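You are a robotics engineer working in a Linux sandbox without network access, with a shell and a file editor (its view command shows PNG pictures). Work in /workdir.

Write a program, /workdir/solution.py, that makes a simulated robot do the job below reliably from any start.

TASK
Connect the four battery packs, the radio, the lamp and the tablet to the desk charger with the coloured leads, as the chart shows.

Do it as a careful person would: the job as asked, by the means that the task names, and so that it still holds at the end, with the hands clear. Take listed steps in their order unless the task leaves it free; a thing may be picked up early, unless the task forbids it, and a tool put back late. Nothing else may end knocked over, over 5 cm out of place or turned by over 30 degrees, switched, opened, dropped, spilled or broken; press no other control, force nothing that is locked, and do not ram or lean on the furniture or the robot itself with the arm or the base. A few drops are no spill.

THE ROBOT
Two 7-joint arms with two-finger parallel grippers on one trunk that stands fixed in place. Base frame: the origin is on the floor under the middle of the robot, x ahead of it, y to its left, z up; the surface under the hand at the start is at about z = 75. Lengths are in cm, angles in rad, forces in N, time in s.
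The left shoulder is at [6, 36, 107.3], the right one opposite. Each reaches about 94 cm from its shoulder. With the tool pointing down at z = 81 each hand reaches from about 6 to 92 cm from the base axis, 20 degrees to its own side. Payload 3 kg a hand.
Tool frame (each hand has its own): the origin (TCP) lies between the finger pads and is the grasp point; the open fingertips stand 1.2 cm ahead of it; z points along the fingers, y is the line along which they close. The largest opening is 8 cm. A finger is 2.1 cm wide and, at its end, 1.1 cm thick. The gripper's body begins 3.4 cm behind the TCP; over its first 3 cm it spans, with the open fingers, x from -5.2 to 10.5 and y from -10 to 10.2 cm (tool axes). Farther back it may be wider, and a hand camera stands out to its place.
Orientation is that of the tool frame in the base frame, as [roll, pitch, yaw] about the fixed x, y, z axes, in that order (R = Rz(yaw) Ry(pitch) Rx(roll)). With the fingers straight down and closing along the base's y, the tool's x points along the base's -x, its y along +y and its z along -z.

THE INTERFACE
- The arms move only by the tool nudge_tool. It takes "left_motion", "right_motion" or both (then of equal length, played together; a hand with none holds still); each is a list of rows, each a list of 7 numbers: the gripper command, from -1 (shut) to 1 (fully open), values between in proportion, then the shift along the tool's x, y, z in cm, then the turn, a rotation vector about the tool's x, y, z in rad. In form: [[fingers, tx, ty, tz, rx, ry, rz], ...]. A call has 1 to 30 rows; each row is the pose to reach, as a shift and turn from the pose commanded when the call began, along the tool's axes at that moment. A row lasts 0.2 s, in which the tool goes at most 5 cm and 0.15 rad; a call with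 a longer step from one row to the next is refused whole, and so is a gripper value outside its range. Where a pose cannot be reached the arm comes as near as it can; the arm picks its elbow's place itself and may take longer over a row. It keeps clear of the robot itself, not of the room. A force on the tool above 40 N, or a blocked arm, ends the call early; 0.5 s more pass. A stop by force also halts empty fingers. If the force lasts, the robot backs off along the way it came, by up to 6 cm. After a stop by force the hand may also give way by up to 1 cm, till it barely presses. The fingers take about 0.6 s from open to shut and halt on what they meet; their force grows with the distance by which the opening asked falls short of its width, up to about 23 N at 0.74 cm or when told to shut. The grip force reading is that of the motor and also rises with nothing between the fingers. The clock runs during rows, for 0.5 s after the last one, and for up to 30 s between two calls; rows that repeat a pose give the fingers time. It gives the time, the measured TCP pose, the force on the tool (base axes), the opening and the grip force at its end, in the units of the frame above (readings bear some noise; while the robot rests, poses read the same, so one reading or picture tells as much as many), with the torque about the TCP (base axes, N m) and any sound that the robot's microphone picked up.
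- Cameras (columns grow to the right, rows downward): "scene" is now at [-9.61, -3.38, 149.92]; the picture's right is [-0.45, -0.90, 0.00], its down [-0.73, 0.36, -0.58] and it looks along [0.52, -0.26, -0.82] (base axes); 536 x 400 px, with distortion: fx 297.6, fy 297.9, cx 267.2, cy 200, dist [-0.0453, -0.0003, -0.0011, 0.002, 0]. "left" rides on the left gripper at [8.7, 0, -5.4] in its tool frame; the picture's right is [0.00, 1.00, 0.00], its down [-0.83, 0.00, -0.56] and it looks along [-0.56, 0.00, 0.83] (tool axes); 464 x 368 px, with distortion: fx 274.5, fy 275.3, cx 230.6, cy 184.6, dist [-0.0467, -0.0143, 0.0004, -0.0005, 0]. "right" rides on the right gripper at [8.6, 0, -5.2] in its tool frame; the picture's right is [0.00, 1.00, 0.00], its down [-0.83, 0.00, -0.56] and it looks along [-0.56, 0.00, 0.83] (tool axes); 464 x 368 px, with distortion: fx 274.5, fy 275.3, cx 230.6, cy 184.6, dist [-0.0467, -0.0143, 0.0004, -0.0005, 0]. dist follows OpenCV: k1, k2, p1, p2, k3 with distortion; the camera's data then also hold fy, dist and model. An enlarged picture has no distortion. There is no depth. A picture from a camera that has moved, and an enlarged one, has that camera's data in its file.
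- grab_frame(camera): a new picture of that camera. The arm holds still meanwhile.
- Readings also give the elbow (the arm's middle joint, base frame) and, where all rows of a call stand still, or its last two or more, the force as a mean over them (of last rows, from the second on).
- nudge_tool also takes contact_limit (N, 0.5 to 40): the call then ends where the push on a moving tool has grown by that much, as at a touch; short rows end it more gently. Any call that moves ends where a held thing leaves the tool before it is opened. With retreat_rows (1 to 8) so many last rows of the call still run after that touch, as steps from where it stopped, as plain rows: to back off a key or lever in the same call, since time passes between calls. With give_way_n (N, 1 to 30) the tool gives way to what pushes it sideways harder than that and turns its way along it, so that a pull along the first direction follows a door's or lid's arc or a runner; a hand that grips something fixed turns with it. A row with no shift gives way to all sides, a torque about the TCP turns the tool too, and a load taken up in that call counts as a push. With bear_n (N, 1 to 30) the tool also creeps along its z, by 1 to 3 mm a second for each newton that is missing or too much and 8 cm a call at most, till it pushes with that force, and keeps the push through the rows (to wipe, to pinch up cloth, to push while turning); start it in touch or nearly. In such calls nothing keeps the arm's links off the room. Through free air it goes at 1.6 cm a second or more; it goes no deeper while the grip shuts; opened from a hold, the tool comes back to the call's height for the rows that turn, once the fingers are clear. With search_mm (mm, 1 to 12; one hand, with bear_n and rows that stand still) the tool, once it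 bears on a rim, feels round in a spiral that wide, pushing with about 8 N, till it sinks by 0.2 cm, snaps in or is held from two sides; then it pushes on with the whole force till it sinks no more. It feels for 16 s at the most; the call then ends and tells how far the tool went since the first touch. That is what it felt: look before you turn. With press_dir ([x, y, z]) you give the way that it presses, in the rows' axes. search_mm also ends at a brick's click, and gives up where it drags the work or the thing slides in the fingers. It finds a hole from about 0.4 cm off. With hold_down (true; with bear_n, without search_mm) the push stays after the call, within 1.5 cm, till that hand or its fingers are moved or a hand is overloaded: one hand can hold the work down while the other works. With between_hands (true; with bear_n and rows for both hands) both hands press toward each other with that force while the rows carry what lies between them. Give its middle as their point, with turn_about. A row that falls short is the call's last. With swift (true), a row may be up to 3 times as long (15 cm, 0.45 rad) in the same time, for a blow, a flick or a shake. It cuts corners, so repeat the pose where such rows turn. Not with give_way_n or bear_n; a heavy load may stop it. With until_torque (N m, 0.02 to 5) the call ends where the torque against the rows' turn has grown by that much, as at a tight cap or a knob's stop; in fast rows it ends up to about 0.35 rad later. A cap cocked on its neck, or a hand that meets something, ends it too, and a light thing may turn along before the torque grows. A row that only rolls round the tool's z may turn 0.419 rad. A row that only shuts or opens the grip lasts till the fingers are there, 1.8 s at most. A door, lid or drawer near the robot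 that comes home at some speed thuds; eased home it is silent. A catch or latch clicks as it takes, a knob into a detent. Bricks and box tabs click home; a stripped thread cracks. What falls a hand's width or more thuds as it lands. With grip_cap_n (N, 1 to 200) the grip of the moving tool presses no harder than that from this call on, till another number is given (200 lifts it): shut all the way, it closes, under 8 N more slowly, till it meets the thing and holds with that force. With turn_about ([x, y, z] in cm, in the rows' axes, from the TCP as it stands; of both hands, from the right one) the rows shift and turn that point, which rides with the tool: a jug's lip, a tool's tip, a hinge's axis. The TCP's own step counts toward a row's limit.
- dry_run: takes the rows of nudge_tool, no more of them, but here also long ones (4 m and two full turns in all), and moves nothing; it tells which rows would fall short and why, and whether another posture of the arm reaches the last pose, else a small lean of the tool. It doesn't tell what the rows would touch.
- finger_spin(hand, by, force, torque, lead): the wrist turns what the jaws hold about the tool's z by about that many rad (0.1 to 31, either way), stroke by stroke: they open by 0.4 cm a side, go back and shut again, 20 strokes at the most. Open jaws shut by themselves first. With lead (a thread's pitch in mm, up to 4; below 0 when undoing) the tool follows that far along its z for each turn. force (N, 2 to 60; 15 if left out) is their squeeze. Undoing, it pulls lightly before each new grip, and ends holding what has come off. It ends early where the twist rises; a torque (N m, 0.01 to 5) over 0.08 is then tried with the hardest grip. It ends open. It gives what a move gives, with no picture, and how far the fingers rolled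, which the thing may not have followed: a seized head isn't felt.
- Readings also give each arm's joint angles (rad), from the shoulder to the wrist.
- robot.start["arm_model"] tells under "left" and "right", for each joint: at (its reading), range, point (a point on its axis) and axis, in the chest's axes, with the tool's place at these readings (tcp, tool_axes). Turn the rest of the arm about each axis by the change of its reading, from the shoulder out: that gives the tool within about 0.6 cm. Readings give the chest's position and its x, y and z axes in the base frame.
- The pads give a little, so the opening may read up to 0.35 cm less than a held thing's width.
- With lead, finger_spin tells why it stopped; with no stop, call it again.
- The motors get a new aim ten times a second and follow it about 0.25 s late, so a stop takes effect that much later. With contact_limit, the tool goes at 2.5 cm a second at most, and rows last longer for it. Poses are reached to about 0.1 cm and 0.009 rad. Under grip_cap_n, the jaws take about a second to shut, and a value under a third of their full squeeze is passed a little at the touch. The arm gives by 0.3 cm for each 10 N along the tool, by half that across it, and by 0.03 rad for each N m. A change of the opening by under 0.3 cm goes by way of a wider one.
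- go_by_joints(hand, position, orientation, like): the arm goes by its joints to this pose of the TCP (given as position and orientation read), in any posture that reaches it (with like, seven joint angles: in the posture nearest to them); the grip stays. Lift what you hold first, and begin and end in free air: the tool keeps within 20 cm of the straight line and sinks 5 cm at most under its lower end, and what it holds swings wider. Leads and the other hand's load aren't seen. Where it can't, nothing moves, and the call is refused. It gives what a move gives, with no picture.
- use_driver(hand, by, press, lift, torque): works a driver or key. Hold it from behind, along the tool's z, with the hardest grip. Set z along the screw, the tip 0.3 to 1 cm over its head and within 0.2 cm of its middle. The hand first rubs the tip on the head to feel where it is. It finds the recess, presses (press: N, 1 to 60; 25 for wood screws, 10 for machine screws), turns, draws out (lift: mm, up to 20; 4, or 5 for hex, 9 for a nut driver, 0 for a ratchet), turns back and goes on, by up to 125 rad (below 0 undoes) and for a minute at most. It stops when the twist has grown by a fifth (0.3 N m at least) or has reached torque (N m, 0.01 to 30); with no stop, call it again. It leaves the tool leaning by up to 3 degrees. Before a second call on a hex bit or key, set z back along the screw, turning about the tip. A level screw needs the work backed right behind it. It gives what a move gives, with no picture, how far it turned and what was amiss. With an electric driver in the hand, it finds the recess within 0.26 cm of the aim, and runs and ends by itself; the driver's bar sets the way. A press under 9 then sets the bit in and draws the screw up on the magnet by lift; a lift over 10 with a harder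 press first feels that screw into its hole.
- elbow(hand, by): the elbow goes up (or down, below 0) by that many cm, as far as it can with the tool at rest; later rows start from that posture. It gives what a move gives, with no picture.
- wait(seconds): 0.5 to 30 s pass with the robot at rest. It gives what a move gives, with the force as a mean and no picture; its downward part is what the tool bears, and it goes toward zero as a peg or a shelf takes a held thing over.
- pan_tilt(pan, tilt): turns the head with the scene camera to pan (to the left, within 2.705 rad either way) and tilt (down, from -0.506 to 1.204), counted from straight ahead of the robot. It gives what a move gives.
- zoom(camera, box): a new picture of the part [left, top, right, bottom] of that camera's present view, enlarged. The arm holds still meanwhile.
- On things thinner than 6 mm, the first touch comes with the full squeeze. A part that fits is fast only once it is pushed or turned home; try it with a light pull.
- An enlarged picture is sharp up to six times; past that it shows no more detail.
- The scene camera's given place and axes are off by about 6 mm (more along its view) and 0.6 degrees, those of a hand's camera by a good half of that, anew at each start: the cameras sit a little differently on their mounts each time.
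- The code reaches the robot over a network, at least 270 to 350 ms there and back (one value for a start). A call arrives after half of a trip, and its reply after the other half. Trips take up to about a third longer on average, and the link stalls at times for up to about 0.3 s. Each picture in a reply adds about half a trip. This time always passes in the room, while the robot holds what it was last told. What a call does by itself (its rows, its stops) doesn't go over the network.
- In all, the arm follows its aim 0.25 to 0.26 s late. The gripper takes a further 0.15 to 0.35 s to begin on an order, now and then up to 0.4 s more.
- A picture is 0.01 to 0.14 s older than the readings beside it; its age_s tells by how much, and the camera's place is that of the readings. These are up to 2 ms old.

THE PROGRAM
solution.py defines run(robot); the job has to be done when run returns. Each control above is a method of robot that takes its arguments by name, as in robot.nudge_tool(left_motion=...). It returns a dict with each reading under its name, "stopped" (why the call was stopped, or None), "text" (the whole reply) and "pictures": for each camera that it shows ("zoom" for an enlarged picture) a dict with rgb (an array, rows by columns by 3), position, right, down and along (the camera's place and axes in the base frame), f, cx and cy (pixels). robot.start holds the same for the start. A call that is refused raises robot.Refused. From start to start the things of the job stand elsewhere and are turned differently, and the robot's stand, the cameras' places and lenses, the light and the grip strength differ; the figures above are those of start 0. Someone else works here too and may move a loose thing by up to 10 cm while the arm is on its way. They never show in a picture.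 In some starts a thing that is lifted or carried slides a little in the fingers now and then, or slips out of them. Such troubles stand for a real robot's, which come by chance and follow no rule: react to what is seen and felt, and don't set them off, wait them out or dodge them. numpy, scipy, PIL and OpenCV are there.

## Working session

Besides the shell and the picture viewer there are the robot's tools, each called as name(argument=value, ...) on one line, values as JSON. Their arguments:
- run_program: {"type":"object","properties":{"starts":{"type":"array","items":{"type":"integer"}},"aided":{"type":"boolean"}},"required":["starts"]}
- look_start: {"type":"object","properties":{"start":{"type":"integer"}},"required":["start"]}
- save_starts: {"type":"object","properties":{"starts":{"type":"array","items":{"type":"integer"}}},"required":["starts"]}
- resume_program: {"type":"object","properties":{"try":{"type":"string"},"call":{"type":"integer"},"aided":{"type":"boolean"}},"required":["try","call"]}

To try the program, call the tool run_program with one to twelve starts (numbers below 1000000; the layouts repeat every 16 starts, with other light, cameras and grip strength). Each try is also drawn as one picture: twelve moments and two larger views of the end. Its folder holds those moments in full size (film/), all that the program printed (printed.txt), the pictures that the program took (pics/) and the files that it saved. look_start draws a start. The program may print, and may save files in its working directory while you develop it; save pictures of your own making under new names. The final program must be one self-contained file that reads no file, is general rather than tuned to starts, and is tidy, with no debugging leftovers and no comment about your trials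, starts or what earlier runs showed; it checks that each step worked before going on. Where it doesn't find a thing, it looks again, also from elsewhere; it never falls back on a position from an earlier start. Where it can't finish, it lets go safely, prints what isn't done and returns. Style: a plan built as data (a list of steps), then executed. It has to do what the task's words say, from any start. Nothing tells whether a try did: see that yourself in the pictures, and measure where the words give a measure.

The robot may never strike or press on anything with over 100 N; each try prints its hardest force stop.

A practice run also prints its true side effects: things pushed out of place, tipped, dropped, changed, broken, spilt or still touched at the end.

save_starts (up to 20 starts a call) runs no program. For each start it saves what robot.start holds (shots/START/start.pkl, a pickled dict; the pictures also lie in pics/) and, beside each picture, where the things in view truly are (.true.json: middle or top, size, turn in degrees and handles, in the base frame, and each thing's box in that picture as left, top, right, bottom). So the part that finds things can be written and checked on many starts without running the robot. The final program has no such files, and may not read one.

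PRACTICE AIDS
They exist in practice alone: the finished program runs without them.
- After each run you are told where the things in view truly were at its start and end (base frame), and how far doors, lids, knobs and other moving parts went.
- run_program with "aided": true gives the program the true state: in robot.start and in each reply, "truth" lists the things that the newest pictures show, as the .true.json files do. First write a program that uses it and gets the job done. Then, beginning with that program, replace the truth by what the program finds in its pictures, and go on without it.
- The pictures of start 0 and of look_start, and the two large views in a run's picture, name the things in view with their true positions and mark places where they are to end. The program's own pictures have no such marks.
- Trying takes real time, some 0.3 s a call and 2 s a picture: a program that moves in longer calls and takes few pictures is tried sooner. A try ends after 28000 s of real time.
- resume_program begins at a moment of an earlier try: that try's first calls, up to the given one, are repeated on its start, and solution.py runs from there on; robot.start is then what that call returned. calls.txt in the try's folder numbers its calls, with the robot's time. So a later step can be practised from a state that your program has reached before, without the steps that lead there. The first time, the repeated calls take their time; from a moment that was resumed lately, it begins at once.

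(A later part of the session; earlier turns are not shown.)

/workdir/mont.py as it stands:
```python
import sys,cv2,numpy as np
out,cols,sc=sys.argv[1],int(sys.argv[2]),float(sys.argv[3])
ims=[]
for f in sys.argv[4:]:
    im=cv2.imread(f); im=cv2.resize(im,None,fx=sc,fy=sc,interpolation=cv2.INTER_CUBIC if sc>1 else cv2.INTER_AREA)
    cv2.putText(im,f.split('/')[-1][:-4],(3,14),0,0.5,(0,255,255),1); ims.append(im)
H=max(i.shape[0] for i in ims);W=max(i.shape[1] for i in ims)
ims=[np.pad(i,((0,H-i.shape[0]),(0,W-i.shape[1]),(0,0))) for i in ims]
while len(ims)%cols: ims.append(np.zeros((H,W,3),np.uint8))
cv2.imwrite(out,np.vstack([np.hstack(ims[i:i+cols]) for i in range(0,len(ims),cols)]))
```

```bash
cd /workdir; cat > lib0.py <<'EOF'
import numpy as np, pickle, cv2, time
from scipy.spatial.transform import Rotation as Rot
np.set_printoptions(precision=3,suppress=True,linewidth=200)
def ori(yaw=0.,pitch=0.):
    """fingers down, leaning forward by pitch, heading yaw"""
    return Rot.from_euler('z',yaw).as_matrix()@Rot.from_euler('y',-pitch).as_matrix()@np.diag([-1.,1,-1])
class B:
    def __init__(s,robot):
        s.r=robot; s.last=robot.start; s.n=0; s.t0=time.time()
        if 'left_position' not in s.last: s.last=robot.wait(seconds=0.5)
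        s.g={h:s.last[h+'_grip_width']/4-1 if s.last[h+'_grasp_force']<3 else -1 for h in('left','right')}
        s.g={h:float(np.clip(v,-1,1)) for h,v in s.g.items()}
        s.cmd={h:s.pose(h) for h in('left','right')}
    def pose(s,h):
        return np.array(s.last[h+'_position']),Rot.from_euler('xyz',s.last[h+'_orientation']).as_matrix()
    def move(s,h,p=None,R=None,w=None,step=4.,hold=2,tag='',**kw):
        p0,R0=s.cmd[h]
        if R is None:R=R0
        if p is None:p=p0
        p=np.array(p,float)
        if w is not None:s.g[h]=w/4-1
        d=R0.T@(p-p0); rv=Rot.from_matrix(R0.T@R).as_rotvec()
        n=int(max(1,np.ceil(np.linalg.norm(d)/step),np.ceil(np.linalg.norm(rv)/0.13)))
        rows=[[s.g[h],*(d*k/n),*(rv*k/n)] for k in list(range(1,n+1))+[n]*hold]
        r=s.last=s.r.nudge_tool(**{h+'_motion':[[float(x) for x in r] for r in rows]},**kw)
        q,Q=s.pose(h)
        extra=[l for l in r['text'].split('\n') if not l.startswith(('left_','right_','chest','head','time_s')) and 'allow a turn' not in l]
        print(f"{tag} {h} t={r['time_s']} real={time.time()-s.t0:.0f} at",q,'err',q-p,Rot.from_matrix(Q@R.T).as_rotvec(),'F',r.get(h+'_mean force',r[h+'_contact_force']),'T',r[h+'_ft_torque'],'w',r[h+'_grip_width'],r[h+'_grasp_force'],'q6',r[h+'_joint angles'][5],r['stopped'],extra)
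        s.cmd[h]=(p,R) if not r['stopped'] and 'out of reach' not in r['text'] and 'search_mm' not in kw else (q,Q)
        return r
    def rel(s,h,d,**kw): return s.move(h,s.cmd[h][0]+np.array(d,float),**kw)
    def save(s,r,name):
        pickle.dump(r,open(f'{name}.pkl','wb'))
    def grab(s,c,name):
        r=s.r.grab_frame(camera=c); s.save(r,name); return r
    def zoom(s,c,box,name):
        r=s.r.zoom(camera=c,box=box); s.save(r,name); return r
    def proj(b,h,P):
        p,R=b.pose(h)
        c=p+R@np.array([8.65,0,-5.3]); A=R@np.array([[0,1,0],[-.8268,0,-.5625],[-.5625,0,.8268]]).T
        q=A.T@(np.array(P)-c); return 230.6+274.5*q[0]/q[2],184.6+274.5*q[1]/q[2]
    def zat(b,h,P,k,name):
        u,v=b.proj(h,P); w,hh=232/k,184/k
        u=np.clip(u,w,464-w); v=np.clip(v,hh,368-hh)
        return b.zoom(h,[int(u-w),int(v-hh),int(u+w),int(v+hh)],name)
def tr(r,key):
    T=r['truth']; T=T['things'] if isinstance(T,dict) else T
    for t in T:
        if key in t['name'] and 'plug' in t['name']: print('   ',{k:v for k,v in t.items() if k not in('box','size')})
EOF
(cat lib0.py; cat <<'EOF'
def run(robot):
    b=B(robot); h='right'
    b.move('left',[44,14,100],ori(-1.3,0.4))
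    b.move('left',[48,6,88],ori(-1.45,0.45))
    th=0.35; yaw=np.radians(10.5); a=np.array([np.cos(yaw),np.sin(yaw),0])
    P=np.array([50.1,-17.8,75.55])-0.4*a
    b.move(h,P+[0,0,8],ori(yaw,th),w=3.0)
    b.move(h,P+[0,0,3.5])
    tr(b.zat(h,P,3,'a0'),'red')
    b.move(h,P+[0,0,0],contact_limit=2,step=0.4)
    b.rel(h,[0,0,0.15])
    b.zat(h,P,3,'a1')
    b.move(h,w=0,hold=4)
    tr(b.zat(h,P,3,'a2'),'red')
    b.zat('left',P,6,'a3')
    b.rel(h,[0,0,3],step=1)
    tr(b.zat(h,P+[0,0,3],3,'a4'),'red')
    b.zat('left',P+[0,0,3],6,'a5')
    b.move(h,[53,-23.05,79],ori(0,th),step=1.5)
    tr(b.zat(h,[57.25,-23.05,78],3,'a6'),'red')
    b.zat('left',[55.25,-23.05,78],6,'a7')
    b.rel(h,[0,0,2],step=1)
    b.zat(h,[57.25,-23.05,78],3,'a8')
    b.rel(h,[0,0.1,0],step=1)
    b.rel(h,[0,0.1,0],step=1)
    b.rel(h,[0,-0.1,0],step=1)
    b.rel(h,[0,-0.1,0],step=1)
    b.rel(h,[0,0,-0.1],step=1)
    b.rel(h,[0,0,0.1],step=1)
    b.grab('scene','a9')
EOF
) > solution.py
```

```text
(no output)
```

run_program(starts=[0], aided=true)

```text
start 0: the program ran to its end; ended at 36 s after 26 calls; force stops 0; side effects: cs red lead b is still touched; picture: runs/004_start0/film.png
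truly, at the start (base frame, cm): yellow charging lead middle [34.5, 1.0, 75.2]; yellow barrel plug middle [46.7, 2.2, 75.5], turned -95.0 degrees; yellow barrel plug middle [46.3, -2.6, 75.5], turned -95.0 degrees; black charging lead middle [41.4, -8.7, 75.2]; black barrel plug middle [52.7, -3.7, 75.5], turned -77.0 degrees; black barrel plug middle [53.8, -8.4, 75.5], turned -77.0 degrees; red charging lead middle [37.9, -17.7, 75.2]; red barrel plug middle [49.4, -13.0, 75.5], turned -79.0 degrees; red barrel plug middle [50.1, -17.8, 75.5], turned -80.0 degrees; blue charging lead middle [32.5, -24.7, 75.3]; blue barrel plug middle [44.0, -26.0, 75.5], turned -111.0 degrees; blue barrel plug middle [44.0, -30.7, 75.5], turned -111.0 degrees; green charging lead middle [41.9, -33.6, 75.2]; green flat plug middle [54.1, -35.8, 75.4], turned -111.0 degrees; green small plug middle [52.2, -40.2, 75.4], turned -112.0 degrees; orange charging lead middle [33.3, -44.0, 75.2]
truly, at the end (base frame, cm): yellow charging lead middle [34.5, 1.0, 75.2]; yellow barrel plug middle [46.7, 2.2, 75.5], turned -95.0 degrees; yellow barrel plug middle [46.3, -2.6, 75.5], turned -95.0 degrees; black charging lead middle [41.4, -8.7, 75.2]; black barrel plug middle [52.7, -3.7, 75.5], turned -77.0 degrees; black barrel plug middle [53.8, -8.4, 75.5], turned -77.0 degrees; red charging lead middle [40.0, -20.3, 76.5]; red barrel plug middle [49.6, -13.0, 75.5], turned -81.0 degrees; red barrel plug middle [53.4, -23.1, 80.0], turned -90.0 degrees; blue charging lead middle [32.7, -24.8, 75.2]; blue barrel plug middle [44.4, -26.1, 75.5], turned -111.0 degrees; blue barrel plug middle [44.0, -30.7, 75.5], turned -111.0 degrees; green charging lead middle [41.9, -33.6, 75.2];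 green flat plug middle [54.1, -35.8, 75.4], turned -111.0 degrees; orange charging lead middle [33.3, -44.0, 75.2]; orange flat plug middle [45.2, -47.2, 75.4], turned -116.0 degrees
l got"]
 right t=14.9 real=14 at [ 49.69 -17.96  76.63] err [ 0.   -0.04 -0.03] [0. 0. 0.] F [-0.39, 0.31, 0.12] T [-0.01, 0.0, -0.01] w 3.04 0.1 q6 0.065 None []
 right t=17.7 real=18 at [ 49.69 -17.95  76.62] err [ 0.   -0.03 -0.04] [0. 0. 0.] F [0.02, -0.01, 0.07] T [0.0, -0.02, 0.01] w 1.01 23.1 q6 0.065 None []
    {'name': 'red barrel plug', 'centre': [49.4, -13.0, 75.5], 'yaw': -79.0, 'tilt': 90, 'foot_top_z': [75.0, 76.1]}
    {'name': 'red barrel plug', 'centre': [50.1, -17.9, 75.6], 'yaw': -80.0, 'tilt': 90, 'foot_top_z': [75.0, 76.1]}
 right t=20.5 real=26 at [ 49.7  -17.95  79.56] err [ 0.01 -0.03 -0.1 ] [0. 0. 0.] F [-0.26, 0.16, 0.08] T [0.0, 0.01, 0.0] w 1.01 23.4 q6 0.049 None []
    {'name': 'red barrel plug', 'centre': [49.4, -13.0, 75.5], 'yaw': -79.0, 'tilt': 90, 'foot_top_z': [75.0, 76.1]}
    {'name': 'red barrel plug', 'centre': [50.1, -17.9, 78.5], 'yaw': -80.0, 'tilt': 90, 'foot_top_z': [77.9, 79.0]}
 right t=23.6 real=33 at [ 52.98 -23.02  79.02] err [-0.02  0.03  0.02] [0.001 0.004 0.002] F [-0.07, -0.48, -0.28] T [-0.01, -0.03, -0.04] w 1.01 23.3 q6 0.054 None []
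    {'name': 'red barrel plug', 'centre': [49.6, -13.0, 75.5], 'yaw': -81.0, 'tilt': 90, 'foot_top_z': [75.0, 76.1]}
    {'name': 'red barrel plug', 'centre': [53.4, -23.0, 78.0], 'yaw': -90.0, 'tilt': 90, 'foot_top_z': [77.4, 78.5]}
 right t=26.2 real=41 at [ 52.98 -22.94  80.98] err [-0.02  0.11 -0.02] [0.001 0.003 0.002] F [-0.36, -0.46, -0.1] T [-0.02, 0.01, 0.0] w 1.01 23.0 q6 0.058 None []
 right t=28.1 real=44 at [ 52.98 -22.93  80.97] err [-0.02  0.02 -0.03] [0.001 0.003 0.002] F [-0.21, 0.47, -0.02] T [0.0, -0.02, -0.03] w 1.01 23.3 q6 0.058 None []
 right t=29.5 real=46 at [ 52.96 -22.82  81.09] err [-0.04  0.03  0.09] [0.001 0.003 0.002] F [-0.11, 0.2, -0.38] T [0.01, -0.01, 0.01] w 1.01 23.0 q6 0.059 None []
 right t=31.0 real=49 at [ 52.9  -22.91  80.95] err [-0.1   0.04 -0.05] [0.001 0.004 0.002] F [-0.6, -0.19, 0.0] T [-0.02, 0.04, -0.01] w 1.01 23.0 q6 0.058 None []
 right t=32.4 real=51 at [ 52.94 -23.03  80.95] err [-0.06  0.02 -0.05] [0.001 0.004 0.002] F [0.28, -0.25, -0.06] T [0.0, 0.01, -0.02] w 1.01 23.4 q6 0.056 None []
 right t=33.8 real=52 at [ 52.94 -23.03  80.95] err [-0.06  0.02  0.05] [0.001 0.004 0.002] F [-0.05, -0.07, -0.38] T [0.01, 0.02, 0.05] w 1.01 23.1 q6 0.056 None []
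 right t=35.2 real=54 at [ 53.03 -23.08  81.08] err [ 0.03 -0.03  0.08] [0.001 0.003 0.002] F [-0.21, -0.01, -0.24] T [-0.02, 0.02, 0.0] w 1.01 23.3 q6 0.056 None []
```

```bash
cd /workdir; head -12 runs/004_start0/printed.txt | cut -c1-420; F=(runs/004_start0/pics/*zoom*.png); python3 mont.py view/a.png 3 1.1 ${F[@]:0:9}
```

```text
 left t=3.3 real=2 at [43.97 14.05 99.96] err [-0.03  0.05 -0.04] [-0.003 -0.    -0.003] F [0.41, 0.26, -0.24] T [-0.03, 0.04, 0.0] w 8.01 0.1 q6 0.522 None []
 left t=5.4 real=4 at [48.07  5.91 87.93] err [ 0.07 -0.09 -0.07] [-0.004  0.001 -0.001] F [0.18, -0.48, -0.34] T [0.0, 0.01, 0.03] w 8.01 0.0 q6 0.422 None []
 right t=8.8 real=8 at [ 49.51 -17.93  83.56] err [-0.197 -0.057  0.01 ] [ 0.002 -0.003  0.001] F [0.08, 0.23, -0.47] T [0.04, 0.03, 0.01] w 3.04 0.0 q6 -0.03 None []
 right t=10.4 real=9 at [ 49.69 -18.04  79.02] err [-0.017 -0.167 -0.03 ] [ 0.002 -0.003  0.001] F [0.25, 0.08, -0.85] T [0.01, 0.03, 0.0] w 3.04 0.1 q6 -0.054 None []
    {'name': 'red barrel plug', 'centre': [49.4, -13.0, 75.5], 'yaw': -79.0, 'tilt': 90, 'foot_top_z': [75.0, 76.1]}
    {'name': 'red barrel plug', 'centre': [50.1, -17.8, 75.5], 'yaw': -80.0, 'tilt': 90, 'foot_top_z': [75.0, 76.1]}
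 right t=13.5 real=13 at [ 49.69 -17.92  76.51] err [-0.017 -0.047  0.96 ] [ 0.002 -0.003  0.001] F [-0.1, 0.3, -0.4] T [0.02, -0.03, -0.04] w 3.04 0.3 q6 0.058 stopped in row 9 (right hand): the force on the tool changed by as much as was asked; the commanded pose now lies on the row's line, as far along as the tool got ["stopped in row 9 (right hand): the force on the tool changed by as much as was asked; the comma
 right t=14.9 real=14 at [ 49.69 -17.96  76.63] err [ 0.   -0.04 -0.03] [0. 0. 0.] F [-0.39, 0.31, 0.12] T [-0.01, 0.0, -0.01] w 3.04 0.1 q6 0.065 None []
 right t=17.7 real=18 at [ 49.69 -17.95  76.62] err [ 0.   -0.03 -0.04] [0. 0. 0.] F [0.02, -0.01, 0.07] T [0.0, -0.02, 0.01] w 1.01 23.1 q6 0.065 None []
    {'name': 'red barrel plug', 'centre': [49.4, -13.0, 75.5], 'yaw': -79.0, 'tilt': 90, 'foot_top_z': [75.0, 76.1]}
    {'name': 'red barrel plug', 'centre': [50.1, -17.9, 75.6], 'yaw': -80.0, 'tilt': 90, 'foot_top_z': [75.0, 76.1]}
 right t=20.5 real=26 at [ 49.7  -17.95  79.56] err [ 0.01 -0.03 -0.1 ] [0. 0. 0.] F [-0.26, 0.16, 0.08] T [0.0, 0.01, 0.0] w 1.01 23.4 q6 0.049 None []
```

View /workdir/view/a.png

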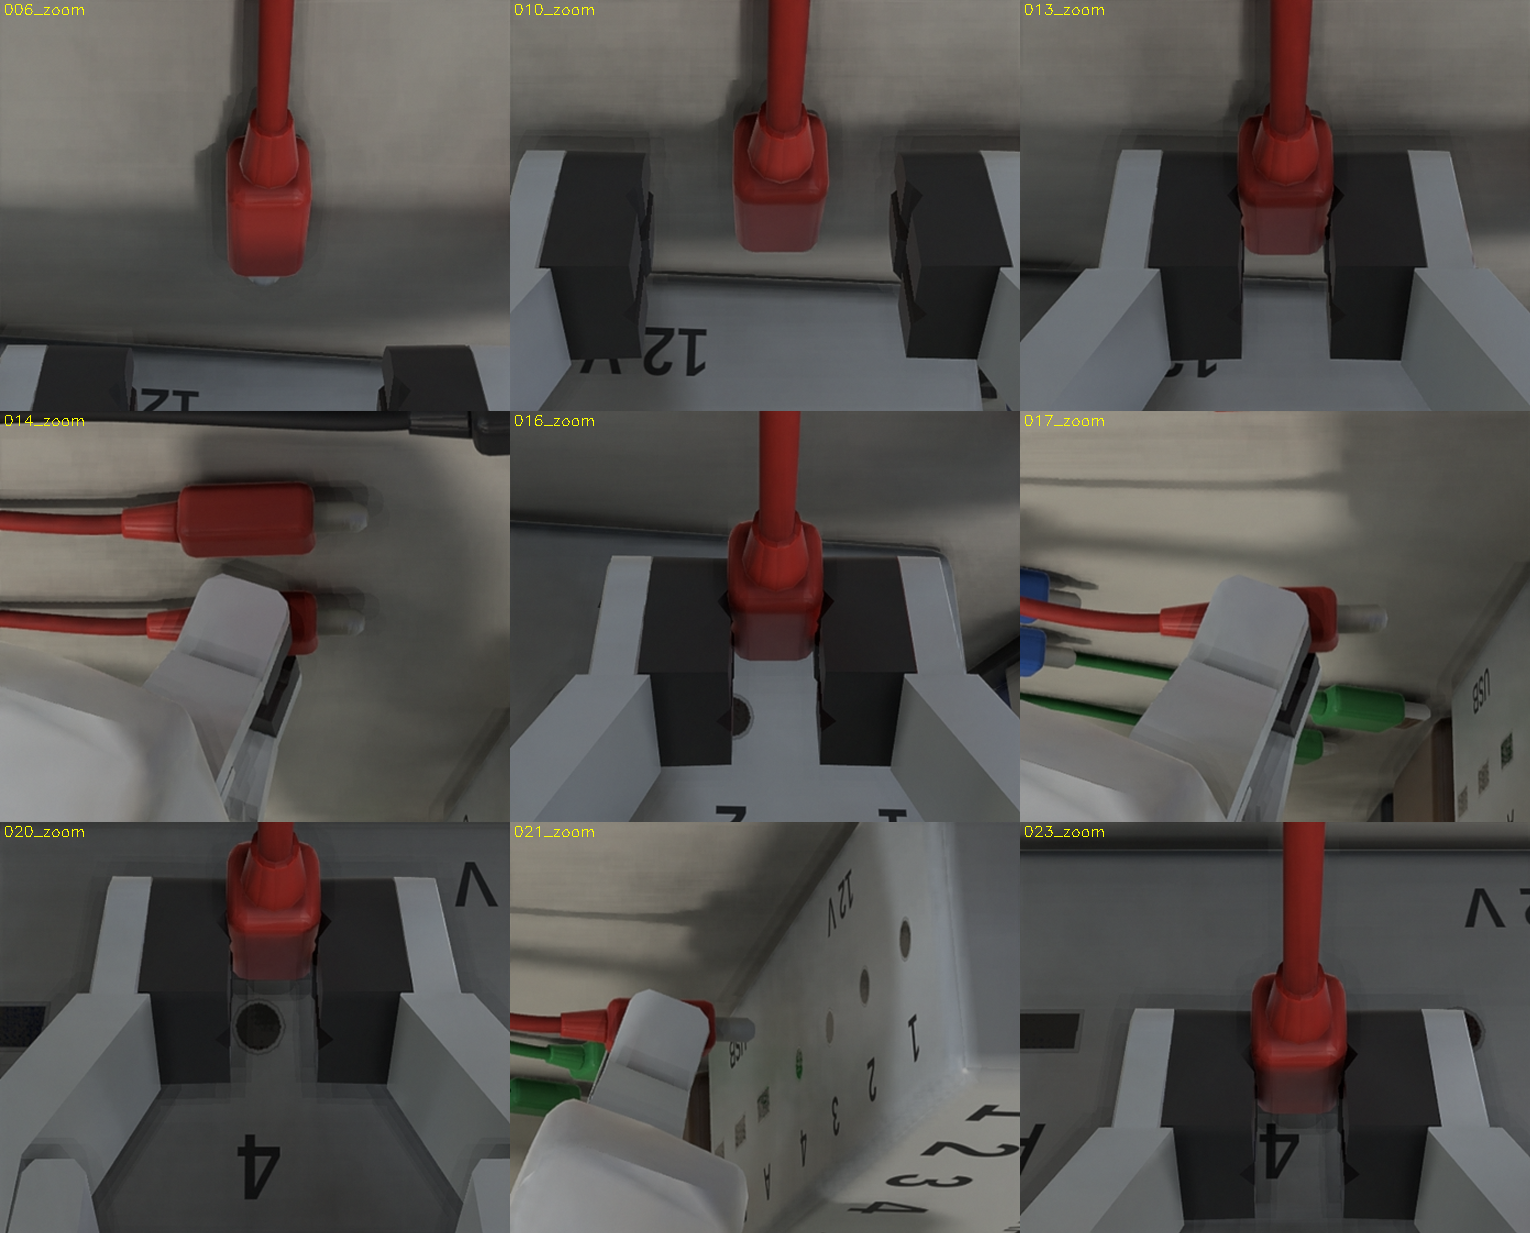

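```bash
cd /workdir; tail -12 runs/004_start0/calls.txt; sed -i "s/r\['stopped'\],extra)/(r['stopped'] or '')[:70],[e[:200] for e in extra if not e.startswith('stopped in')])/" lib0.py
(cat lib0.py; cat <<'EOF'
def run(robot):
    b=B(robot); h='right'; th=0.35
    b.move(h,[54,-23.05,79],ori(0,th),step=1.5)
    for dy,dz in [(0,.6),(0,0.4),(0,0.3),(0,0.2),(0,0.1),(0,0),(0,-.1),(0,-.2),(0,-.3),(0,-.4),(-.4,0),(-.3,0),(-.2,0),(-.1,0),(.1,0),(.2,0),(.3,0)]:
        b.move(h,[54.3,-23.1+dy,79+dz],ori(0,th),step=1.5,tag='   pre')
        r=b.rel(h,[1.2,0,0],step=0.15,contact_limit=3,tag=f'{dy},{dz}')
        b.rel(h,[-1.0,0,0],tag='   back',hold=0)
EOF
) > solution.py
```

```text
15 23.6 s nudge_tool
16 23.9 s zoom
17 24.4 s zoom
18 26.2 s nudge_tool
19 26.6 s zoom
20 28.1 s nudge_tool
21 29.5 s nudge_tool
22 31.0 s nudge_tool
23 32.4 s nudge_tool
24 33.8 s nudge_tool
25 35.2 s nudge_tool
26 35.6 s grab_frame
```

resume_program(try="004_start0", call=16, aided=true)

```text
start 0: the program ran to its end; ended at 90 s after 52 calls; force stops 0; side effects: cs red lead b is still touched; picture: runs/005_start0/film.png
truly, at the start (base frame, cm): yellow charging lead middle [34.5, 1.0, 75.2]; yellow barrel plug middle [46.7, 2.2, 75.5], turned -95.0 degrees; yellow barrel plug middle [46.3, -2.6, 75.5], turned -95.0 degrees; black charging lead middle [41.4, -8.7, 75.2]; black barrel plug middle [52.7, -3.7, 75.5], turned -77.0 degrees; black barrel plug middle [53.8, -8.4, 75.5], turned -77.0 degrees; red charging lead middle [37.9, -17.7, 75.2]; red barrel plug middle [49.4, -13.0, 75.5], turned -79.0 degrees; red barrel plug middle [50.1, -17.8, 75.5], turned -80.0 degrees; blue charging lead middle [32.5, -24.7, 75.3]; blue barrel plug middle [44.0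, -26.0, 75.5], turned -111.0 degrees; blue barrel plug middle [44.0, -30.7, 75.5], turned -111.0 degrees; green charging lead middle [41.9, -33.6, 75.2]; green flat plug middle [54.1, -35.8, 75.4], turned -111.0 degrees; green small plug middle [52.2, -40.2, 75.4], turned -112.0 degrees; orange charging lead middle [33.3, -44.0, 75.2]
truly, at the end (base frame, cm): yellow charging lead middle [34.5, 1.0, 75.2]; yellow barrel plug middle [46.7, 2.2, 75.5], turned -95.0 degrees; yellow barrel plug middle [46.3, -2.6, 75.5], turned -95.0 degrees; black charging lead middle [41.4, -8.7, 75.2]; black barrel plug middle [52.7, -3.7, 75.5], turned -77.0 degrees; black barrel plug middle [53.8, -8.4, 75.5], turned -77.0 degrees; red charging lead middle [40.6, -21.8, 75.8]; red barrel plug middle [49.8, -13.0, 75.5], turned -63.0 degrees; red barrel plug middle [53.6, -22.8, 78.1], turned -90.0 degrees; blue charging lead middle [32.7, -24.8, 75.2]; blue barrel plug middle [44.4, -26.1, 75.5], turned -111.0 degrees; blue barrel plug middle [44.0, -30.7, 75.5], turned -111.0 degrees; green charging lead middle [41.9, -33.6, 75.2]; green flat plug middle [54.1, -35.8, 75.4], turned -111.0 degrees; orange charging lead middle [33.3, -44.0, 75.2]; orange flat plug middle [45.2, -47.2, 75.4], turned -116.0 degrees
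n row 2 (right hand): the force on the tool changed by as muc []
   back right t=74.8 real=93 at [ 53.1  -23.46  78.89] err [ 0.05 -0.09  0.01] [0. 0. 0.] F [-0.3, -0.3, -0.6] T [0.0, -0.01, -0.01] w 1.0 22.5 q6 0.035  []
   pre right t=76.2 real=96 at [ 54.06 -23.31  78.91] err [-0.24 -0.11 -0.09] [0.001 0.006 0.007] F [-6.4, -0.39, -0.31] T [0.0, 0.06, 0.0] w 1.0 23.2 q6 0.035  []
-0.1,0 right t=77.4 real=98 at [ 54.05 -23.3   78.92] err [-1.45 -0.1  -0.08] [0.001 0.008 0.007] F [-1.6, -0.4, -0.9] T [0.0, 0.03, 0.03] w 1.0 23.0 q6 0.035 stopped in row 2 (right hand): the force on the tool changed by as muc []
   back right t=78.5 real=99 at [ 53.1  -23.27  79.04] err [0.05 0.03 0.12] [-0.001 -0.004 -0.001] F [-0.2, 0.5, -0.5] T [-0.03, -0.04, -0.01] w 1.0 22.9 q6 0.033  []
   pre right t=79.9 real=102 at [ 54.08 -22.85  78.93] err [-0.22  0.15 -0.07] [-0.002 -0.003 -0.004] F [-9.22, -2.04, 0.22] T [0.01, 0.07, -0.08] w 1.0 23.2 q6 0.045  []
0.1,0 right t=81.2 real=104 at [ 54.08 -22.83  79.03] err [-1.42  0.17  0.03] [-0.002 -0.006 -0.004] F [-2.3, -0.2, 0.3] T [0.01, 0.03, 0.02] w 1.0 22.5 q6 0.044 stopped in row 2 (right hand): the force on the tool changed by as muc []
   back right t=82.2 real=105 at [ 53.   -22.9   78.99] err [-0.08 -0.07 -0.04] [ 0.     0.002 -0.   ] F [-0.4, -0.2, 0.0] T [0.02, -0.04, 0.0] w 1.0 22.7 q6 0.045  []
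   pre right t=83.7 real=108 at [ 54.04 -22.98  79.02] err [-0.26 -0.08  0.02] [0.001 0.003 0.004] F [-0.3, -0.24, 0.13] T [0.02, 0.02, 0.03] w 1.0 23.3 q6 0.033  []
0.2,0 right t=84.9 real=110 at [ 54.07 -22.97  79.04] err [-1.43 -0.07  0.04] [0.003 0.001 0.003] F [-0.4, -0.1, 0.1] T [-0.01, 0.04, 0.02] w 1.0 22.9 q6 0.033 stopped in row 2 (right hand): the force on the tool changed by as muc []
   back right t=85.9 real=112 at [ 53.16 -23.    79.14] err [ 0.09 -0.03  0.1 ] [-0.002 -0.     0.001] F [0.8, -0.5, -0.7] T [-0.03, -0.01, -0.01] w 1.0 22.5 q6 0.033  []
   pre right t=87.3 real=114 at [ 54.09 -22.85  78.87] err [-0.21 -0.05 -0.13] [-0.003 -0.001 -0.003] F [-6.74, -1.17, 1.14] T [0.0, 0.02, -0.04] w 1.0 22.7 q6 0.044  []
0.3,0 right t=88.8 real=116 at [ 54.08 -22.84  78.9 ] err [-1.42 -0.04 -0.1 ] [-0.001 -0.004 -0.002] F [-1.4, 0.8, 0.4] T [0.01, 0.0, 0.0] w 1.0 23.1 q6 0.042 stopped in row 3 (right hand): the force on the tool changed by as muc []
   back right t=89.9 real=118 at [ 53.26 -22.75  79.05] err [0.18 0.09 0.15] [-0.002  0.002  0.001] F [0.0, -0.1, 1.1] T [0.01, -0.03, 0.03] w 1.0 23.2 q6 0.044  []
```

```bash
cd /workdir; grep -v back runs/005_start0/printed.txt | cut -c1-190 | sed 's/right//; s/real=[0-9]*//' | head -30
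```

```text
  t=24.7  at [ 53.95 -23.09  78.93] err [-0.05 -0.04 -0.07] [ 0.003 -0.    -0.   ] F [-1.58, 0.07, -0.13] T [-0.02, 0.0, 0.0] w 1.0 23.0 q6 0.051  []
   pre  t=26.1  at [ 54.23 -23.18  79.59] err [-0.07 -0.08 -0.01] [ 0.003 -0.    -0.   ] F [-4.44, -1.09, 0.0] T [0.0, 0.01, -0.03] w 1.0 23.4 q6 0.051  []
0,0.6  t=27.9  at [ 54.4  -23.17  79.56] err [-1.1  -0.07 -0.04] [ 0.003 -0.002 -0.   ] F [0.4, -0.1, -1.0] T [0.02, 0.02, -0.04] w 1.0 23.2 q6 0.051 stopped in row 4 (right hand)
   pre  t=30.3  at [ 54.14 -23.18  79.46] err [-0.16 -0.08  0.06] [ 0.003 -0.002 -0.   ] F [-1.68, 0.07, 1.75] T [-0.01, -0.02, -0.02] w 1.0 23.1 q6 0.049  []
0,0.4  t=31.8  at [ 54.3  -23.21  79.46] err [-1.2  -0.11  0.06] [ 0.003 -0.002 -0.   ] F [2.3, -0.2, 0.0] T [0.0, -0.02, 0.02] w 1.0 22.9 q6 0.049 stopped in row 2 (right hand):
   pre  t=34.3  at [ 54.   -23.15  79.18] err [-0.3  -0.05 -0.12] [-0.003  0.006  0.   ] F [-4.02, -0.24, 0.11] T [0.01, 0.04, 0.03] w 0.99 22.8 q6 0.058  []
0,0.3  t=35.6  at [ 53.99 -23.14  79.2 ] err [-1.51 -0.04 -0.1 ] [-0.005  0.003 -0.   ] F [-1.5, -0.6, 0.4] T [0.0, 0.03, 0.02] w 0.99 23.1 q6 0.058 stopped in row 2 (right hand)
   pre  t=38.1  at [ 53.99 -23.09  78.98] err [-0.31  0.01 -0.22] [0.003 0.002 0.001] F [-8.18, -0.63, 0.46] T [-0.01, 0.05, 0.03] w 0.99 23.5 q6 0.049  []
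0,0.2  t=39.3  at [ 53.98 -23.1   78.99] err [-1.52  0.   -0.21] [0.001 0.004 0.   ] F [-0.6, -0.2, 0.5] T [-0.03, 0.0, 0.01] w 0.99 23.0 q6 0.049 stopped in row 2 (right hand): 
   pre  t=42.0  at [ 54.03 -22.9   79.18] err [-0.27  0.2   0.08] [-0.001  0.001  0.001] F [-8.3, -1.12, -0.1] T [-0.01, 0.06, -0.05] w 0.99 22.6 q6 0.054  []
0,0.1  t=43.3  at [ 54.   -22.9   79.17] err [-1.5   0.2   0.07] [-0.002  0.003  0.003] F [-1.7, -0.3, -0.8] T [0.01, 0.01, 0.03] w 0.99 22.7 q6 0.054 stopped in row 2 (right han
   pre  t=45.7  at [ 54.03 -22.99  79.04] err [-0.27  0.11  0.04] [ 0.001 -0.002 -0.004] F [-7.27, -0.16, 0.51] T [0.02, 0.06, -0.02] w 0.99 22.7 q6 0.049  []
0,0  t=47.0  at [ 54.   -23.    79.06] err [-1.5   0.1   0.06] [ 0.001 -0.008 -0.007] F [-0.9, -0.2, 0.0] T [0.02, 0.04, 0.01] w 0.99 23.0 q6 0.051 stopped in row 2 (right hand):
   pre  t=49.5  at [ 54.04 -23.25  78.83] err [-0.26 -0.15 -0.07] [0.001 0.008 0.007] F [-10.71, 0.35, 0.83] T [0.03, 0.08, -0.02] w 0.99 23.3 q6 0.042  []
0,-0.1  t=51.0  at [ 54.   -23.29  78.92] err [-1.5  -0.19  0.02] [0.001 0.011 0.009] F [-1.6, -0.7, -0.6] T [0.01, 0.04, -0.04] w 0.99 22.8 q6 0.042 stopped in row 3 (right hand
   pre  t=53.5  at [ 54.03 -23.23  78.81] err [-0.27 -0.13  0.01] [ 0.001 -0.003 -0.003] F [-9.38, -0.54, 0.32] T [-0.01, 0.09, -0.01] w 1.0 23.0 q6 0.045  []
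0,-0.2  t=54.7  at [ 54.   -23.21  78.83] err [-1.5  -0.11  0.03] [ 0.001 -0.009 -0.005] F [-1.4, 0.0, 0.4] T [-0.01, -0.01, -0.03] w 1.0 22.8 q6 0.047 stopped in row 2 (right ha
   pre  t=57.2  at [ 54.04 -23.03  78.34] err [-0.26  0.07 -0.36] [-0.002  0.006  0.001] F [-8.07, 0.21, -1.17] T [0.01, 0.12, 0.01] w 1.0 23.1 q6 0.045  []
0,-0.3  t=58.5  at [ 54.03 -23.01  78.45] err [-1.47  0.09 -0.25] [-0.002  0.008  0.001] F [-0.9, -0.7, -0.4] T [0.02, 0.01, -0.02] w 1.0 23.3 q6 0.047 stopped in row 2 (right ha
   pre  t=60.9  at [ 54.04 -23.21  78.56] err [-0.26 -0.11 -0.04] [-0.001 -0.006  0.005] F [-6.46, -0.11, -0.46] T [0.01, 0.05, 0.01] w 1.0 22.9 q6 0.044  []
0,-0.4  t=62.1  at [ 54.02 -23.2   78.55] err [-1.48 -0.1  -0.05] [-0.001 -0.011  0.003] F [-0.8, 0.7, -0.8] T [0.0, 0.01, 0.01] w 1.0 22.6 q6 0.045 stopped in row 2 (right hand)
   pre  t=64.7  at [ 54.07 -23.5   79.04] err [-0.23  0.    0.04] [-0.     0.004 -0.002] F [-4.07, -0.09, -0.27] T [0.0, 0.04, 0.0] w 1.0 23.0 q6 0.038  []
-0.4,0  t=66.0  at [ 54.04 -23.5   79.11] err [-1.46  0.    0.11] [-0.001  0.001 -0.005] F [-2.3, 0.1, -0.5] T [-0.03, -0.02, 0.01] w 1.0 23.5 q6 0.038 stopped in row 3 (right ha
   pre  t=68.5  at [ 54.29 -23.2   79.3 ] err [-0.01  0.2   0.3 ] [ 0.001  0.001 -0.003] F [-3.79, 0.83, 1.59] T [-0.01, -0.04, 0.05] w 1.0 23.2 q6 0.04  []
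-0.3,0  t=69.9  at [ 54.41 -23.18  79.28] err [-1.09  0.22  0.28] [-0.001 -0.001 -0.006] F [-1.3, -0.6, 2.8] T [0.02, -0.09, 0.01] w 1.0 22.7 q6 0.042 stopped in row 3 (right han
   pre  t=72.4  at [ 54.06 -23.36  78.86] err [-0.24 -0.06 -0.14] [-0.001  0.003  0.004] F [-3.17, -0.62, 0.28] T [-0.01, 0.04, -0.05] w 1.0 23.0 q6 0.035  []
-0.2,0  t=73.7  at [ 54.05 -23.37  78.88] err [-1.45 -0.07 -0.12] [0.    0.001 0.004] F [-1.6, 0.3, -0.3] T [-0.03, 0.02, 0.0] w 1.0 22.3 q6 0.035 stopped in row 2 (right hand): 
   pre  t=76.2  at [ 54.06 -23.31  78.91] err [-0.24 -0.11 -0.09] [0.001 0.006 0.007] F [-6.4, -0.39, -0.31] T [0.0, 0.06, 0.0] w 1.0 23.2 q6 0.035  []
-0.1,0  t=77.4  at [ 54.05 -23.3   78.92] err [-1.45 -0.1  -0.08] [0.001 0.008 0.007] F [-1.6, -0.4, -0.9] T [0.0, 0.03, 0.03] w 1.0 23.0 q6 0.035 stopped in row 2 (right hand): 
   pre  t=79.9  at [ 54.08 -22.85  78.93] err [-0.22  0.15 -0.07] [-0.002 -0.003 -0.004] F [-9.22, -2.04, 0.22] T [0.01, 0.07, -0.08] w 1.0 23.2 q6 0.045  []
```

```bash
cd /workdir; sed -i 's/real={time.time()-s.t0:.0f} //; s/{tag} {h} t=/{tag} {h[0]} t=/' lib0.py
(cat lib0.py; cat <<'EOF'
def run(robot):
    b=B(robot); h='right'; th=0.35
    b.move(h,[53.6,-23.17,79.5],ori(0,th),step=.3)
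    b.zat(h,[56.5,-23.17,78.5],4,'a0')
    for i in range(9):
        r=b.rel(h,[.2,0,0],step=0.1,hold=3,tag='in')
        if r[h+'_mean force'][0]<-20: break
    tr(b.zat(h,[56.5,-23.17,78.5],4,'a1'),'red')
    b.zat('left',[55.25,-23.05,78.5],6,'a2')
    for i in range(12):
        r=b.rel(h,[-.15,0,0],step=0.1,hold=3,tag='out')
    r=b.rel(h,[2,0,0],step=0.2,contact_limit=20,tag='in2')
    r=b.move(h,w=1.5,hold=4)
    tr(b.zat(h,[56.5,-23.17,78.5],4,'a3'),'red')
    r=b.rel(h,[-1,0,4],step=1)
    tr(b.zat(h,[56.5,-23.17,78.5],4,'a4'),'red')
    b.zat('left',[55.25,-23.05,78.5],6,'a5')
    b.grab(h,'a6')
EOF
) > solution.py
```

```text
(no output)
```

resume_program(try="004_start0", call=16, aided=true)

```text
start 0: the program ran to its end; ended at 76 s after 32 calls; force stops 0; side effects: none; picture: runs/006_start0/film.png
truly, at the start (base frame, cm): yellow charging lead middle [34.5, 1.0, 75.2]; yellow barrel plug middle [46.7, 2.2, 75.5], turned -95.0 degrees; yellow barrel plug middle [46.3, -2.6, 75.5], turned -95.0 degrees; black charging lead middle [41.4, -8.7, 75.2]; black barrel plug middle [52.7, -3.7, 75.5], turned -77.0 degrees; black barrel plug middle [53.8, -8.4, 75.5], turned -77.0 degrees; red charging lead middle [37.9, -17.7, 75.2]; red barrel plug middle [49.4, -13.0, 75.5], turned -79.0 degrees; red barrel plug middle [50.1, -17.8, 75.5], turned -80.0 degrees; blue charging lead middle [32.5, -24.7, 75.3]; blue barrel plug middle [44.0, -26.0, 75.5], turned -111.0 degrees; blue barrel plug middle [44.0, -30.7, 75.5], turned -111.0 degrees; green charging lead middle [41.9, -33.6, 75.2]; green flat plug middle [54.1, -35.8, 75.4], turned -111.0 degrees; green small plug middle [52.2, -40.2, 75.4], turned -112.0 degrees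; orange charging lead middle [33.3, -44.0, 75.2]
truly, at the end (base frame, cm): yellow charging lead middle [34.5, 1.0, 75.2]; yellow barrel plug middle [46.7, 2.2, 75.5], turned -95.0 degrees; yellow barrel plug middle [46.3, -2.6, 75.5], turned -95.0 degrees; black charging lead middle [41.4, -8.7, 75.2]; black barrel plug middle [52.7, -3.7, 75.5], turned -77.0 degrees; black barrel plug middle [53.8, -8.4, 75.5], turned -77.0 degrees; red charging lead middle [41.5, -21.6, 76.0]; red barrel plug middle [49.9, -12.8, 75.5], turned -68.0 degrees; red barrel plug middle [55.3, -23.2, 78.5], turned -90.0 degrees; blue charging lead middle [32.7, -24.8, 75.2]; blue barrel plug middle [44.4, -26.1, 75.5], turned -111.0 degrees; blue barrel plug middle [44.0, -30.7, 75.5], turned -111.0 degrees; green charging lead middle [41.9, -33.6, 75.2]; green flat plug middle [54.1, -35.8, 75.4], turned -111.0 degrees; green small plug middle [52.2, -40.2, 75.4], turned -112.0 degrees; orange charging lead middle [33.3, -44.0, 75.2]
 err [-0.07 -0.01  0.06] [ 0.003  0.001 -0.   ] F [-5.99, 0.3, 3.98] T [0.0, 0.05, 0.0] w 0.98 22.6 q6 0.052  []
out r t=52.3 at [ 54.87 -23.18  79.56] err [ 0.07 -0.01  0.06] [ 0.003 -0.001 -0.   ] F [-0.74, 0.59, 2.23] T [0.02, -0.03, 0.06] w 0.98 23.0 q6 0.051  []
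out r t=54.1 at [ 54.87 -23.19  79.55] err [ 0.22 -0.02  0.05] [ 0.004 -0.003 -0.   ] F [3.37, 2.19, 1.95] T [0.03, -0.06, 0.05] w 0.98 23.3 q6 0.051  []
out r t=55.9 at [ 54.86 -23.19  79.55] err [ 0.36 -0.02  0.05] [ 0.005 -0.006  0.001] F [6.12, 3.29, 2.69] T [0.05, -0.1, 0.05] w 0.98 22.8 q6 0.047  []
out r t=57.8 at [ 54.79 -23.18  79.55] err [ 0.44 -0.01  0.05] [ 0.003 -0.006 -0.   ] F [7.19, 1.01, 0.86] T [0.0, -0.09, 0.01] w 0.98 23.0 q6 0.051  []
out r t=59.6 at [ 54.55 -23.18  79.56] err [ 0.35 -0.01  0.06] [ 0.005 -0.006  0.001] F [6.72, 2.74, 1.12] T [0.0, -0.1, 0.09] w 0.98 22.7 q6 0.047  []
out r t=61.5 at [ 54.28 -23.19  79.53] err [ 0.23 -0.02  0.03] [ 0.003 -0.004 -0.   ] F [2.96, 0.46, 2.35] T [0.01, -0.11, 0.03] w 0.98 23.3 q6 0.049  []
out r t=63.3 at [ 54.07 -23.2   79.53] err [ 0.17 -0.03  0.03] [ 0.003 -0.003  0.001] F [0.42, 1.01, 2.72] T [0.0, -0.08, 0.05] w 0.98 22.9 q6 0.049  ['heard: pop']
out r t=65.1 at [ 53.86 -23.25  79.53] err [ 0.11 -0.08  0.03] [ 0.003 -0.001 -0.   ] F [-0.28, 0.04, -0.22] T [-0.01, 0.01, 0.03] w 0.98 23.4 q6 0.049  []
out r t=67.0 at [ 53.69 -23.22  79.42] err [ 0.09 -0.05 -0.08] [ 0.003 -0.001 -0.   ] F [-0.02, -0.11, -0.24] T [-0.04, -0.02, -0.02] w 0.98 22.6 q6 0.047  []
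in2 r t=70.0 at [ 54.91 -23.21  79.52] err [-0.69 -0.04  0.02] [0.005 0.008 0.001] F [-0.2, 0.5, -0.1] T [0.03, 0.01, 0.0] w 0.98 22.7 q6 0.052 stopped in row 11 (right hand): the force on the tool changed by as mu ['heard: snap']
 r t=72.1 at [ 54.91 -23.21  79.52] err [0. 0. 0.] [-0.002  0.    -0.001] F [0.04, 0.05, 0.19] T [0.01, 0.0, 0.05] w 1.5 0.0 q6 0.052  []
    {'name': 'red barrel plug', 'centre': [49.9, -12.8, 75.5], 'yaw': -68.0, 'tilt': 90, 'foot_top_z': [75.0, 76.1]}
    {'name': 'red barrel plug', 'centre': [55.3, -23.2, 78.5], 'yaw': -90.0, 'tilt': 92, 'foot_top_z': [77.9, 79.2]}
 r t=74.8 at [ 54.06 -23.29  83.4 ] err [ 0.15 -0.08 -0.12] [-0.002  0.    -0.001] F [0.17, -0.07, 0.04] T [-0.04, 0.04, 0.0] w 1.5 0.1 q6 0.082  []
    {'name': 'red barrel plug', 'centre': [49.9, -12.8, 75.5], 'yaw': -68.0, 'tilt': 90, 'foot_top_z': [75.0, 76.1]}
    {'name': 'red barrel plug', 'centre': [55.3, -23.2, 78.5], 'yaw': -90.0, 'tilt': 92, 'foot_top_z': [77.9, 79.2]}
```

```bash
cd /workdir; head -14 runs/006_start0/printed.txt | cut -c1-300;  python3 mont.py view/a.png 3 1.0 $(ls runs/006_start0/pics/*.png | tail -7)
```

```text
 r t=25.1 at [ 53.64 -23.1   79.42] err [ 0.04  0.07 -0.08] [ 0.003 -0.001  0.002] F [-0.32, 0.35, 0.09] T [-0.01, 0.01, 0.01] w 0.98 22.8 q6 0.051  []
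in r t=27.7 at [ 53.82 -23.2   79.52] err [ 0.02 -0.03  0.02] [ 0.003 -0.001 -0.   ] F [0.03, -0.07, -0.29] T [0.01, -0.01, 0.0] w 0.98 23.4 q6 0.049  []
in r t=29.7 at [ 53.95 -23.21  79.54] err [-0.05 -0.04  0.04] [ 0.004 -0.001  0.002] F [-1.02, 2.09, 1.26] T [-0.01, -0.01, 0.07] w 0.98 23.8 q6 0.047  []
in r t=31.7 at [ 54.14 -23.16  79.56] err [-0.06  0.01  0.06] [ 0.003 -0.002  0.002] F [-2.15, 0.47, 2.66] T [-0.05, -0.06, 0.02] w 0.98 23.0 q6 0.049  []
in r t=33.8 at [ 54.29 -23.19  79.55] err [-0.11 -0.02  0.05] [ 0.004 -0.001  0.002] F [-4.34, 2.01, 2.91] T [0.05, -0.02, 0.06] w 0.98 22.5 q6 0.049  []
in r t=35.8 at [ 54.38 -23.19  79.56] err [-0.22 -0.02  0.06] [0.003 0.003 0.002] F [-6.12, 1.05, 1.72] T [0.02, 0.02, 0.04] w 0.98 23.3 q6 0.051  []
in r t=37.8 at [ 54.44 -23.19  79.55] err [-0.36 -0.02  0.05] [0.003 0.001 0.001] F [-8.16, 0.66, 3.86] T [0.01, 0.02, 0.01] w 0.98 23.3 q6 0.051  []
in r t=39.9 at [ 54.83 -23.18  79.56] err [-0.17 -0.01  0.06] [0.003 0.001 0.001] F [-7.05, 0.48, 3.7] T [0.0, -0.01, -0.02] w 0.98 22.8 q6 0.052  ['heard: snap']
in r t=41.9 at [ 54.88 -23.18  79.57] err [-0.32 -0.01  0.07] [ 0.003  0.003 -0.   ] F [-10.39, -1.02, 4.71] T [-0.02, 0.0, 0.01] w 0.98 23.1 q6 0.054  []
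in r t=44.0 at [ 54.88 -23.18  79.57] err [-0.52 -0.01  0.07] [0.003 0.006 0.002] F [-16.25, -1.57, 6.11] T [0.01, 0.08, -0.06] w 0.98 23.1 q6 0.056  []
    {'name': 'red barrel plug', 'centre': [49.6, -13.0, 75.5], 'yaw': -81.0, 'tilt': 90, 'foot_top_z': [75.0, 76.1]}
    {'name': 'red barrel plug', 'centre': [55.3, -23.2, 78.6], 'yaw': -90.0, 'tilt': 91, 'foot_top_z': [78.0, 79.2]}
out r t=46.9 at [ 54.88 -23.19  79.57] err [-0.37 -0.02  0.07] [0.005 0.004 0.003] F [-10.98, 1.76, 4.59] T [0.01, 0.09, -0.02] w 0.98 23.3 q6 0.052  []
out r t=48.7 at [ 54.88 -23.19  79.56] err [-0.22 -0.02  0.06] [0.005 0.003 0.003] F [-8.66, 0.95, 4.46] T [0.03, 0.04, 0.04] w 0.98 22.5 q6 0.052  []
```

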